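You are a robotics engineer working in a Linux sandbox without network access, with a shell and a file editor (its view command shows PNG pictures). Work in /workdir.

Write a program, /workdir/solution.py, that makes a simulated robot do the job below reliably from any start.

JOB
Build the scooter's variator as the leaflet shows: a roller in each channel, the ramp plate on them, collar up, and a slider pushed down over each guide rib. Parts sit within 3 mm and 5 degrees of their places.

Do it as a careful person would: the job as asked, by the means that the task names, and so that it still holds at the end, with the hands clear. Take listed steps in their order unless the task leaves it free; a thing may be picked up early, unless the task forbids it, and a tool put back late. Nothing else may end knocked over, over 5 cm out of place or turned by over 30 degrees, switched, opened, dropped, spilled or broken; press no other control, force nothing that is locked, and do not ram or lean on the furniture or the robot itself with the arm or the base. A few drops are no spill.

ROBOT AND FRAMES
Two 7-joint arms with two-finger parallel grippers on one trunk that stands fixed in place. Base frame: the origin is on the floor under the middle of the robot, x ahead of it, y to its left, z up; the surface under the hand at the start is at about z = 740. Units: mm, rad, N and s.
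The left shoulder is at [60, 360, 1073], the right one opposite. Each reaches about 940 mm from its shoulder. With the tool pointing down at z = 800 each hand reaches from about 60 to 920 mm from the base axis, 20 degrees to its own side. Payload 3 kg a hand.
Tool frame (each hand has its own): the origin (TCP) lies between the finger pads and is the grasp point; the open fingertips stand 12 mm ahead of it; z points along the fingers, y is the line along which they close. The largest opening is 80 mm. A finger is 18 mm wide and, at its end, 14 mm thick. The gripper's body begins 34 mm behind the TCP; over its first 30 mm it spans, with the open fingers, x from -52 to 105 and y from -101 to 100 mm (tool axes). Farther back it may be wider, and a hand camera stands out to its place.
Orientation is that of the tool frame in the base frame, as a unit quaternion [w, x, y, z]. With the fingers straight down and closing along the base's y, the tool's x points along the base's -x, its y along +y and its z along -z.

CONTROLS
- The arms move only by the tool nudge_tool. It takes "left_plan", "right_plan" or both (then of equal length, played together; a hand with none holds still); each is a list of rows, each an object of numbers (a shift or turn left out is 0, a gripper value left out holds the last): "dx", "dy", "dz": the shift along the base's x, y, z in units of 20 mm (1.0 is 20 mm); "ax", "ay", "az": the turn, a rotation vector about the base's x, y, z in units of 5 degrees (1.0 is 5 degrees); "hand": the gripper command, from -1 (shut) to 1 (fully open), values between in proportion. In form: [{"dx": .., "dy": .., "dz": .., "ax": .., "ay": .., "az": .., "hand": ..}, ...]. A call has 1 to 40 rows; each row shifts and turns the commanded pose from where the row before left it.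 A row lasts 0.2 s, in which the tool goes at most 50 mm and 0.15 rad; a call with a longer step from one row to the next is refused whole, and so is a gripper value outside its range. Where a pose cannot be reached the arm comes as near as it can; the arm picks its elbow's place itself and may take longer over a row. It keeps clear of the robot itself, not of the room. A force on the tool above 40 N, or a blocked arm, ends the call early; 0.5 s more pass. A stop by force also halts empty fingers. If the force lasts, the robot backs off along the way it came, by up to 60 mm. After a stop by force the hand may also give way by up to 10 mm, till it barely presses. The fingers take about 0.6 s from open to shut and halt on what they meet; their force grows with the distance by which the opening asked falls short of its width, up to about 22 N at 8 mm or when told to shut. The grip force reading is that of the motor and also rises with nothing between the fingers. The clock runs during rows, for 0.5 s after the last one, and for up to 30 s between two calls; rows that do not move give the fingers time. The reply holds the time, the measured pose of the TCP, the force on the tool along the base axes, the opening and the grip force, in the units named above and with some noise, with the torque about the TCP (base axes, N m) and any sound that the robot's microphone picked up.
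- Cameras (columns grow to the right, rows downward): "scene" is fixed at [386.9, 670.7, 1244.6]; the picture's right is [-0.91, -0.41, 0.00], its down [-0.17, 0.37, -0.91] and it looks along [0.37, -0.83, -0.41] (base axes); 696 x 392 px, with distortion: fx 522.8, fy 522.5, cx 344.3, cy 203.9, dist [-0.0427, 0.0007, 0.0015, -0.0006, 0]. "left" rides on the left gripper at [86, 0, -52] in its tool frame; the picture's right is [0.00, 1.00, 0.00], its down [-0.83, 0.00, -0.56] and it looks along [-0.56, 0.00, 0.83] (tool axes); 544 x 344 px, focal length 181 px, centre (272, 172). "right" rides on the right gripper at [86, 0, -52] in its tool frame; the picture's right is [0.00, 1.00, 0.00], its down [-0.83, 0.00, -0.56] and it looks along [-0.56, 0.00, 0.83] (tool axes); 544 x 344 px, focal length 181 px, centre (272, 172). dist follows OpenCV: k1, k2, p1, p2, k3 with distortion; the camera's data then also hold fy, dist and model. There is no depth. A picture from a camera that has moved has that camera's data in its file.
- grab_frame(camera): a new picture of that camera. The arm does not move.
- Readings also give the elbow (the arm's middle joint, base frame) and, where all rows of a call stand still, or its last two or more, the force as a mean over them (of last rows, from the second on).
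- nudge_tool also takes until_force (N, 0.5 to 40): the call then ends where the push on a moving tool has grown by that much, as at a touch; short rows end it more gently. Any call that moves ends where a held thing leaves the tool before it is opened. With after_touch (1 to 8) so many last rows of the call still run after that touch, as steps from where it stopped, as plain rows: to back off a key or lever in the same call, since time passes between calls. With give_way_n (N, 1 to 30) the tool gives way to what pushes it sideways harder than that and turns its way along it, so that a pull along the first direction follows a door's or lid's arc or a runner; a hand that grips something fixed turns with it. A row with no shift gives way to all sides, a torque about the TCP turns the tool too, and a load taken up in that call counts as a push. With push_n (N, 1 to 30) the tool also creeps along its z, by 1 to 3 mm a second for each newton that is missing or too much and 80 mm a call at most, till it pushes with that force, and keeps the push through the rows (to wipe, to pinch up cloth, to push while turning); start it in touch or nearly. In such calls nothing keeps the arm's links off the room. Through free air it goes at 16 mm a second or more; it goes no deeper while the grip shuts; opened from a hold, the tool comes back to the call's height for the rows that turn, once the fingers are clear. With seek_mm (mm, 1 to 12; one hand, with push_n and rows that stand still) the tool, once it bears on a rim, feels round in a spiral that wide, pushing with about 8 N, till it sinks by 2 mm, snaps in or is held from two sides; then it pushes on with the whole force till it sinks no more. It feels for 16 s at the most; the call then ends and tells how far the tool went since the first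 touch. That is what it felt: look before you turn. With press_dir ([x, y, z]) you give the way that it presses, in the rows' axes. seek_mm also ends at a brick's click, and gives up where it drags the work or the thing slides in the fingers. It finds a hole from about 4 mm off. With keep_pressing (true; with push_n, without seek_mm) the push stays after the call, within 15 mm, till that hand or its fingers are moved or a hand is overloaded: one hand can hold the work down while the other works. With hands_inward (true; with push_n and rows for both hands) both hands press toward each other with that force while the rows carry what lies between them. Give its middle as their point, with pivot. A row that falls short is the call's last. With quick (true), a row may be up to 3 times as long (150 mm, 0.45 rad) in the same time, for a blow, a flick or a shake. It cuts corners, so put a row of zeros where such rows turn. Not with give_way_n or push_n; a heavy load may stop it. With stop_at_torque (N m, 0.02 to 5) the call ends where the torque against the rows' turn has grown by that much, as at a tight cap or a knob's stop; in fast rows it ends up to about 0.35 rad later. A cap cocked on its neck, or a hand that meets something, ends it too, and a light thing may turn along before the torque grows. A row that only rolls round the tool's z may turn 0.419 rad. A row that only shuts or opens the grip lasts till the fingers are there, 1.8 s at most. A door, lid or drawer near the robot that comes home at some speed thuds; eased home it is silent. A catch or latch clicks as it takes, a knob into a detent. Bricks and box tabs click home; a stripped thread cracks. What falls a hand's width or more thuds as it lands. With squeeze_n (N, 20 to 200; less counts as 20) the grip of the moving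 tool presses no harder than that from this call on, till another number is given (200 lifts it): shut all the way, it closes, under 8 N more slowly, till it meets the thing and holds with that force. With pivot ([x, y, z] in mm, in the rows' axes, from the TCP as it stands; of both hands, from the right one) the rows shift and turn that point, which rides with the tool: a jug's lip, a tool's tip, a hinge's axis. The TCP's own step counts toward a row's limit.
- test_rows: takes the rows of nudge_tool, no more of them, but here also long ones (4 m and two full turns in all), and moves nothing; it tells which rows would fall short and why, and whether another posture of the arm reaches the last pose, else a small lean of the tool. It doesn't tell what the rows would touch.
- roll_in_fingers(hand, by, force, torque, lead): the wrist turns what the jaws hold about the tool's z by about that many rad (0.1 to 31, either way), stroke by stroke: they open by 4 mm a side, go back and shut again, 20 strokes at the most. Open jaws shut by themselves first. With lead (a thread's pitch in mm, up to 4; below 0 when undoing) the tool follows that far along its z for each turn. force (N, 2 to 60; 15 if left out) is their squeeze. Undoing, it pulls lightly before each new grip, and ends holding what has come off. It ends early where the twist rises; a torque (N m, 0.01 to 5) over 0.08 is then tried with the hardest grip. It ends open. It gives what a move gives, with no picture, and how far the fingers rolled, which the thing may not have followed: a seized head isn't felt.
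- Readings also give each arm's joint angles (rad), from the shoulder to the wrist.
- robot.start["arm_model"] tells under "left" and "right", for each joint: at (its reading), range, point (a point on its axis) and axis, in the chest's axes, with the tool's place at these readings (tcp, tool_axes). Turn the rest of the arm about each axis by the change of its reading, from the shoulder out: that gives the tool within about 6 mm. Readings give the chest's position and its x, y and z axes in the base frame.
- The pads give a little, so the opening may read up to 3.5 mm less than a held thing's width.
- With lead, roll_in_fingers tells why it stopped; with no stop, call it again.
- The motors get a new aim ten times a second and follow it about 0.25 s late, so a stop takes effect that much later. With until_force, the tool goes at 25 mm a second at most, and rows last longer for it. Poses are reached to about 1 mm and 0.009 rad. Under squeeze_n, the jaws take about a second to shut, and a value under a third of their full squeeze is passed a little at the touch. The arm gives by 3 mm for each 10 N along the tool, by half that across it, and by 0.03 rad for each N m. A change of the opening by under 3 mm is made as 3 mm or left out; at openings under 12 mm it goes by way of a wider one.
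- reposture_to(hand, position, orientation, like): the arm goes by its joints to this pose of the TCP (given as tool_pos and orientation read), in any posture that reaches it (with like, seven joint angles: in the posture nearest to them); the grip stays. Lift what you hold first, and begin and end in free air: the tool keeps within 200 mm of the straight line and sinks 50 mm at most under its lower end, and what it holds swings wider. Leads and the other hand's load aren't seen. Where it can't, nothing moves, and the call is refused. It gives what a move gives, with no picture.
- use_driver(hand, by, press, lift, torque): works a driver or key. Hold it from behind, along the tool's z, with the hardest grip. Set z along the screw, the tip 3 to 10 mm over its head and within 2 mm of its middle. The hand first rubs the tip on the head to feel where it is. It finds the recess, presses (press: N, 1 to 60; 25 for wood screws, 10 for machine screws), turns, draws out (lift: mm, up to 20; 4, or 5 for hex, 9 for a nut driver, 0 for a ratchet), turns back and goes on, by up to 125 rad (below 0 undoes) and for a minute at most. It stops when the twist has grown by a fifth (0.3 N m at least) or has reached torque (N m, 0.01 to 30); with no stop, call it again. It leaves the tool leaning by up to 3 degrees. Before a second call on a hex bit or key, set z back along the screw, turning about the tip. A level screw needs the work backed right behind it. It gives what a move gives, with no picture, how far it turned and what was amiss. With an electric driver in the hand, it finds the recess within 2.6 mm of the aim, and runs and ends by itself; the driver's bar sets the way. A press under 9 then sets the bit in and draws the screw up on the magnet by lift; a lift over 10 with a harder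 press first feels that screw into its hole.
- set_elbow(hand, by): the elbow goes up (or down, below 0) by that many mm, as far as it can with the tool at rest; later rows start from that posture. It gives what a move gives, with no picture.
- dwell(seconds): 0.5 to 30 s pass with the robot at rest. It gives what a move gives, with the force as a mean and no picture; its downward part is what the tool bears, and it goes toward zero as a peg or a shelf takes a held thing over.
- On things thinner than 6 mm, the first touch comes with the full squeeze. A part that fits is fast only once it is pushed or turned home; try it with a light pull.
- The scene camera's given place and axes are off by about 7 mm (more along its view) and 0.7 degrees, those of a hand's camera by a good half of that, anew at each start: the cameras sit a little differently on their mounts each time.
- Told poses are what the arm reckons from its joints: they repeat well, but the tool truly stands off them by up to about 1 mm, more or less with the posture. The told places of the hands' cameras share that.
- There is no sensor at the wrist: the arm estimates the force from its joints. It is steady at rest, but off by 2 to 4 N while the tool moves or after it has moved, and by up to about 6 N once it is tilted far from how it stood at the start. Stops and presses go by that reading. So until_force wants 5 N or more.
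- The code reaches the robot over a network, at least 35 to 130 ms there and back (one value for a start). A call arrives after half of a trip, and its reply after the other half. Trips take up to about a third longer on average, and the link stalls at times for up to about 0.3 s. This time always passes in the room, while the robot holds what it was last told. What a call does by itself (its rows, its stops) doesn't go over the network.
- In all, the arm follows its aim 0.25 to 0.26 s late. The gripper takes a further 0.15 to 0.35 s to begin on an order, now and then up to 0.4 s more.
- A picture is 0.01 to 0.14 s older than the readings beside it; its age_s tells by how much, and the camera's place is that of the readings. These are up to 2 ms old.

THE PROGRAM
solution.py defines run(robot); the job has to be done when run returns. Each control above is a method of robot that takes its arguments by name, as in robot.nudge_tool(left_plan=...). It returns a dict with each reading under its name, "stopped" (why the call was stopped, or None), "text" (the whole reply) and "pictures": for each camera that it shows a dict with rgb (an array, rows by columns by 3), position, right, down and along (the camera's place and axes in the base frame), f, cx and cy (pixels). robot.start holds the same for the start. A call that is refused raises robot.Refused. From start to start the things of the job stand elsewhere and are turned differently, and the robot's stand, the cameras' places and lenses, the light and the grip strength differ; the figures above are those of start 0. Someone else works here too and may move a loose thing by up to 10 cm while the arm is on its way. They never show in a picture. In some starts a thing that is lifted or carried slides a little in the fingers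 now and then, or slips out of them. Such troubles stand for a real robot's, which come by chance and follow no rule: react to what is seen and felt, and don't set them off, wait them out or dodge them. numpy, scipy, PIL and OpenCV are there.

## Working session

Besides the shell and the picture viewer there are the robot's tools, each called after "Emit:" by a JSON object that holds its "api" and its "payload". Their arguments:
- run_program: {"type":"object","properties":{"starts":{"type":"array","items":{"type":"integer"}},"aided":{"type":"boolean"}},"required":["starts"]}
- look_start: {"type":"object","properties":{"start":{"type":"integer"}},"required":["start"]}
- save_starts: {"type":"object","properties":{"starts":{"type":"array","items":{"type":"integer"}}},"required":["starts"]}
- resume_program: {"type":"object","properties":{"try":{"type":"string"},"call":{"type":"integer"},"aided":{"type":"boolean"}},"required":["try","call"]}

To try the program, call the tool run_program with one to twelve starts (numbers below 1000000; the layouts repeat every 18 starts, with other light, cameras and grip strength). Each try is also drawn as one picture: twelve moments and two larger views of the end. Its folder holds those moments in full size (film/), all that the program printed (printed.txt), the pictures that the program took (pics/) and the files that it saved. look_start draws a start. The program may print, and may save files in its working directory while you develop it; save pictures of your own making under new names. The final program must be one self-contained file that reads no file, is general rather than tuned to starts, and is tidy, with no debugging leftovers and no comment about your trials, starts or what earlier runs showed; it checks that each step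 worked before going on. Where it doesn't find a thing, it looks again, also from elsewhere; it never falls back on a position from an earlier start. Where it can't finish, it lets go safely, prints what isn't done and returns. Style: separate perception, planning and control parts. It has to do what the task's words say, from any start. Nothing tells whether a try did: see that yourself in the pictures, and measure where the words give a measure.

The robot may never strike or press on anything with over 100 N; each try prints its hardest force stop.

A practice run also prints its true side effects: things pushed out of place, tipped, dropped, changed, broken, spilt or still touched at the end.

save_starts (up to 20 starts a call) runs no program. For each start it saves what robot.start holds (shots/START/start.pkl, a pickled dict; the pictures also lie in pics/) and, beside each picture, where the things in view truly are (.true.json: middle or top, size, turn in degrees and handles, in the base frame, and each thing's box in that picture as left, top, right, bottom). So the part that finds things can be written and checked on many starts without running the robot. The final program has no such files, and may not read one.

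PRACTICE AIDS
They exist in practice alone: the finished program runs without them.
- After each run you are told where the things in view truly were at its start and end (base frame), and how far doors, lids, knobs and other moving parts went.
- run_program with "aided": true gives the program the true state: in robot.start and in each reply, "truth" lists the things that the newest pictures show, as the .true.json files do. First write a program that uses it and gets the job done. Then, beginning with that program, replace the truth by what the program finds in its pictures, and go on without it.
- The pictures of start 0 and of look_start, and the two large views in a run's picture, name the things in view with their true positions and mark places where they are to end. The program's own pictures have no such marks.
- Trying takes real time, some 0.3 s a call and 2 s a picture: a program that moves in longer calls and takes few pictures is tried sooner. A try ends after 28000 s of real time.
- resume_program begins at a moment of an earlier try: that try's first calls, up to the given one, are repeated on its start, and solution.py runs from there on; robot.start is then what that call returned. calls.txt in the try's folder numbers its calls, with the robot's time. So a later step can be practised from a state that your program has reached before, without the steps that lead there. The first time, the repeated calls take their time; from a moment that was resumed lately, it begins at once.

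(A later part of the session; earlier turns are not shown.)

View /workdir/dev/ends.png

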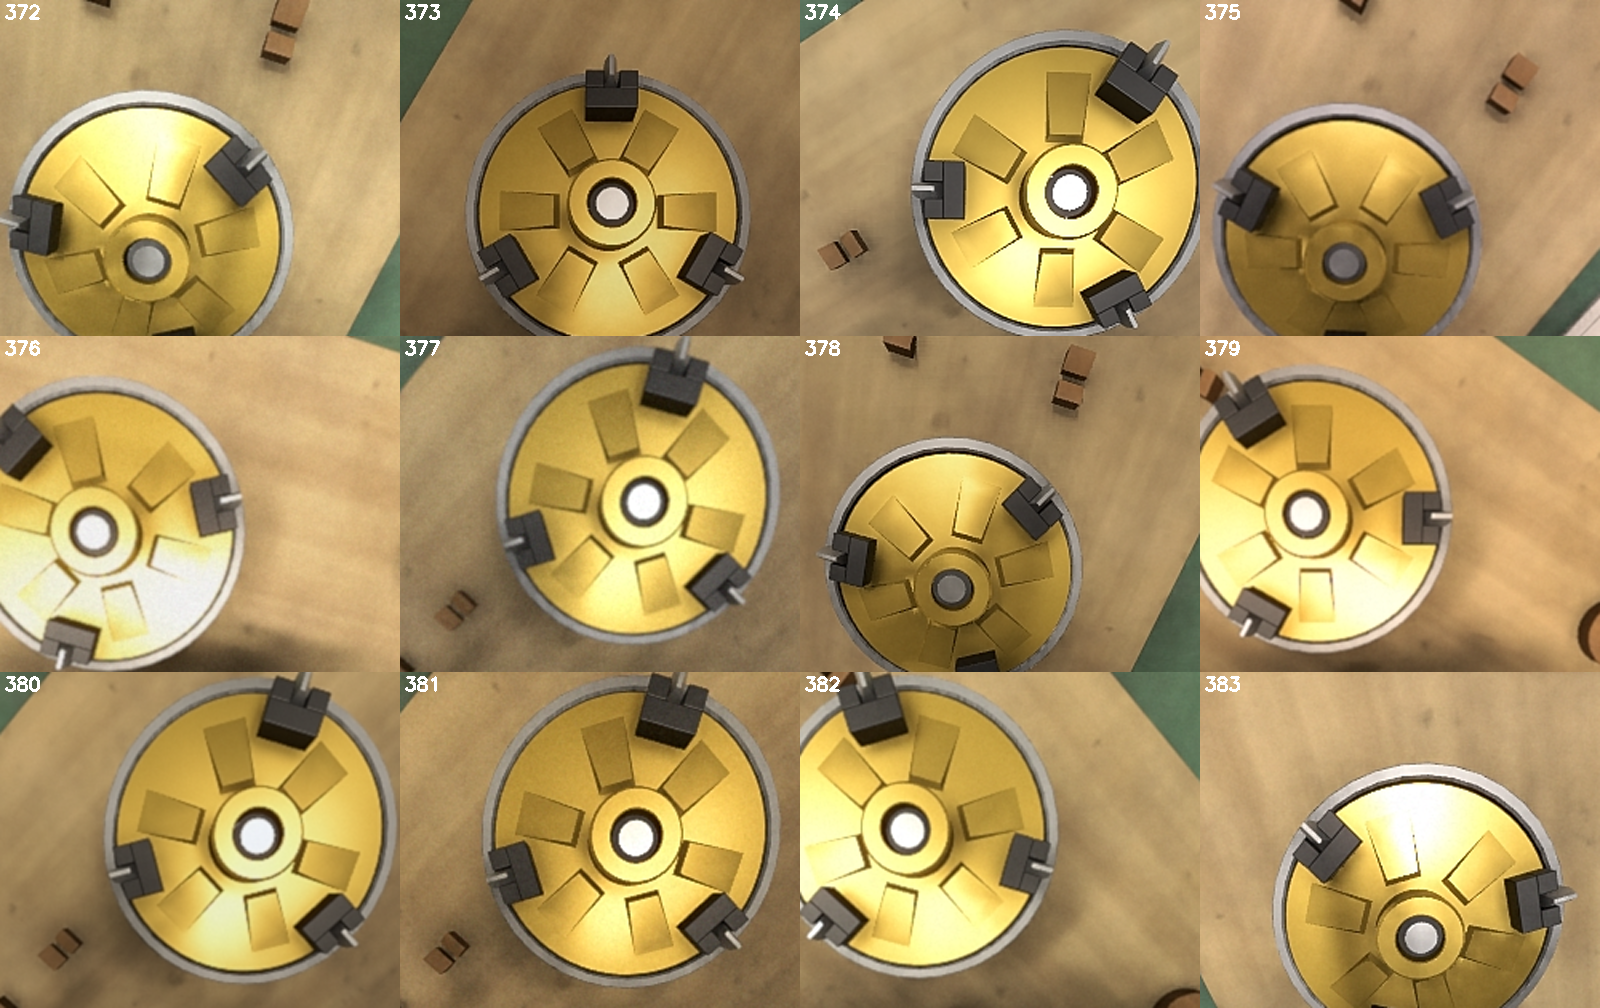

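View /workdir/dev/rolls.png

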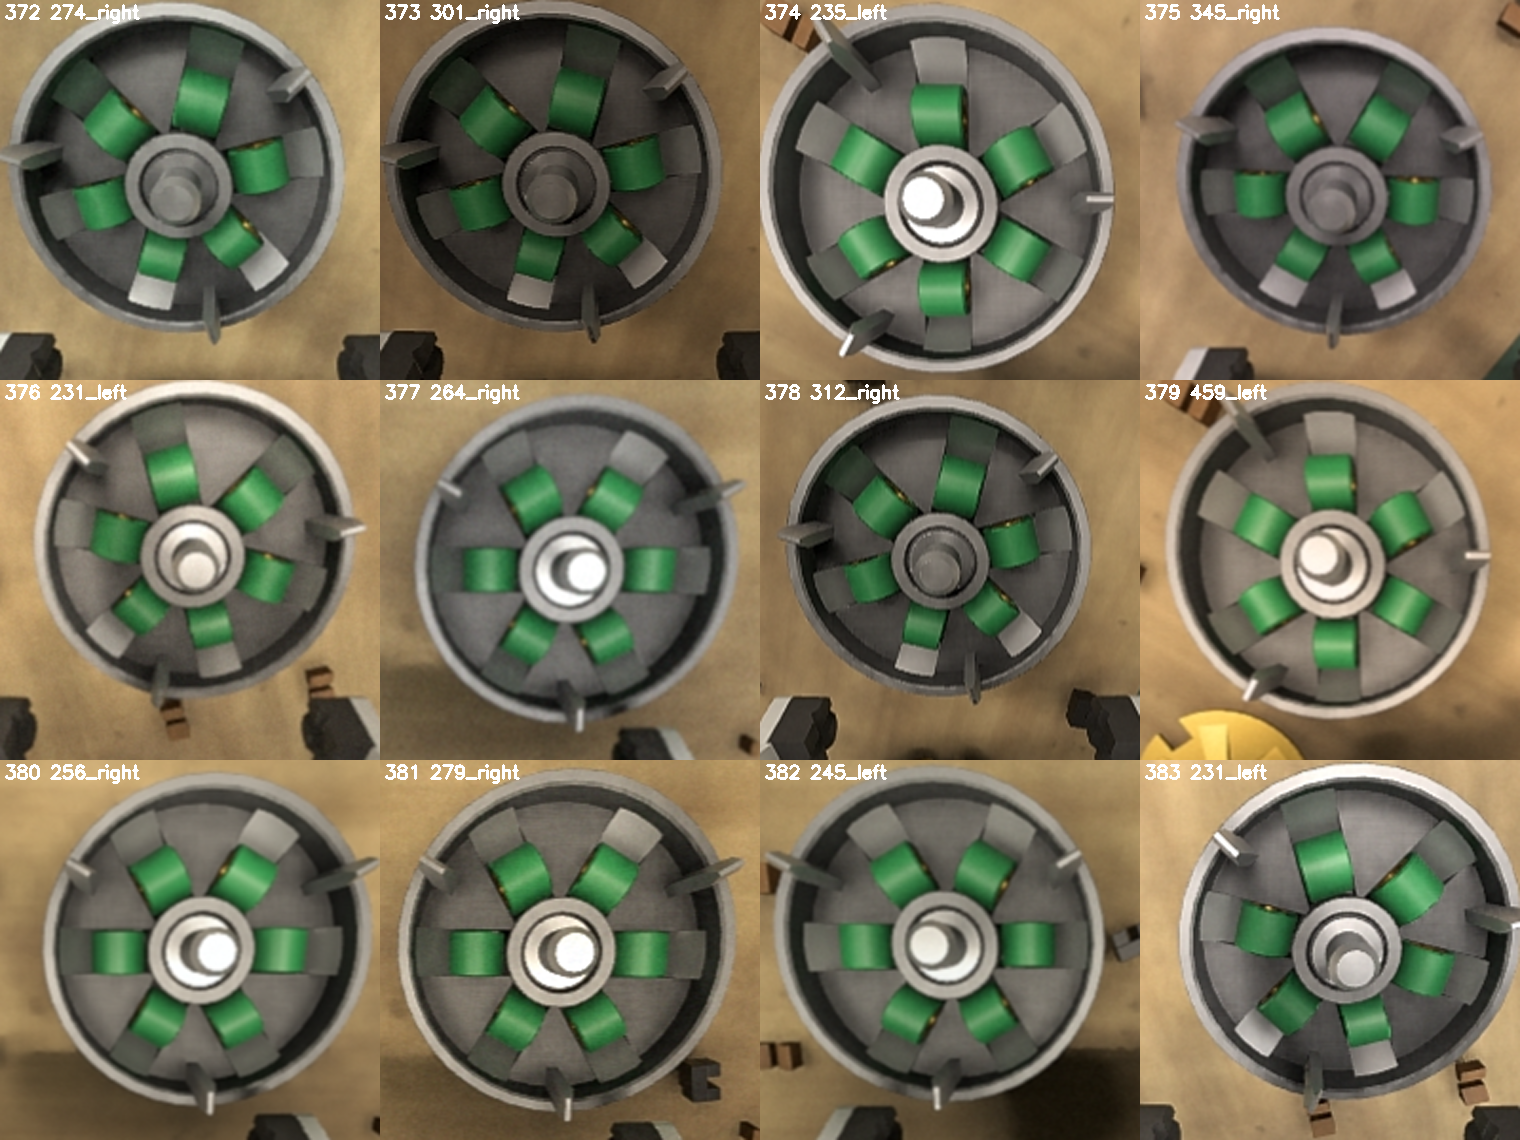

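```bash
cd /workdir && cmp solution.py runs/063_start383/solution.py && cmp solution.py runs/059_start348/solution.py && echo identical; cat runs/0{59,62,63}_start*/printed.txt | sed 's/\.The/.\nThe/;s/\.Setback/.\nSetback/' | sort | uniq -c | sort -rn; echo tries with slips: $(grep -l slipped runs/0{59,62,63}_start*/printed.txt | wc -l)
```

```text
identical
     36 The variator is built.
      6 Setback: the slider is no longer where it was.
      3 Setback: the slider slipped out of the fingers.
      3 Setback: the roller slipped out of the fingers.
      2 Setback: the slider did not go down its rib.
      2 Setback: the plate slipped out of the fingers.
      1 Setback: the roller does not sit in its place.
      1 Setback: the pulley does not show as it should.
      1 Setback: the plate does not sit in its place.
      1 Setback: the fingers did not get hold of the roller.
tries with slips: 6
```

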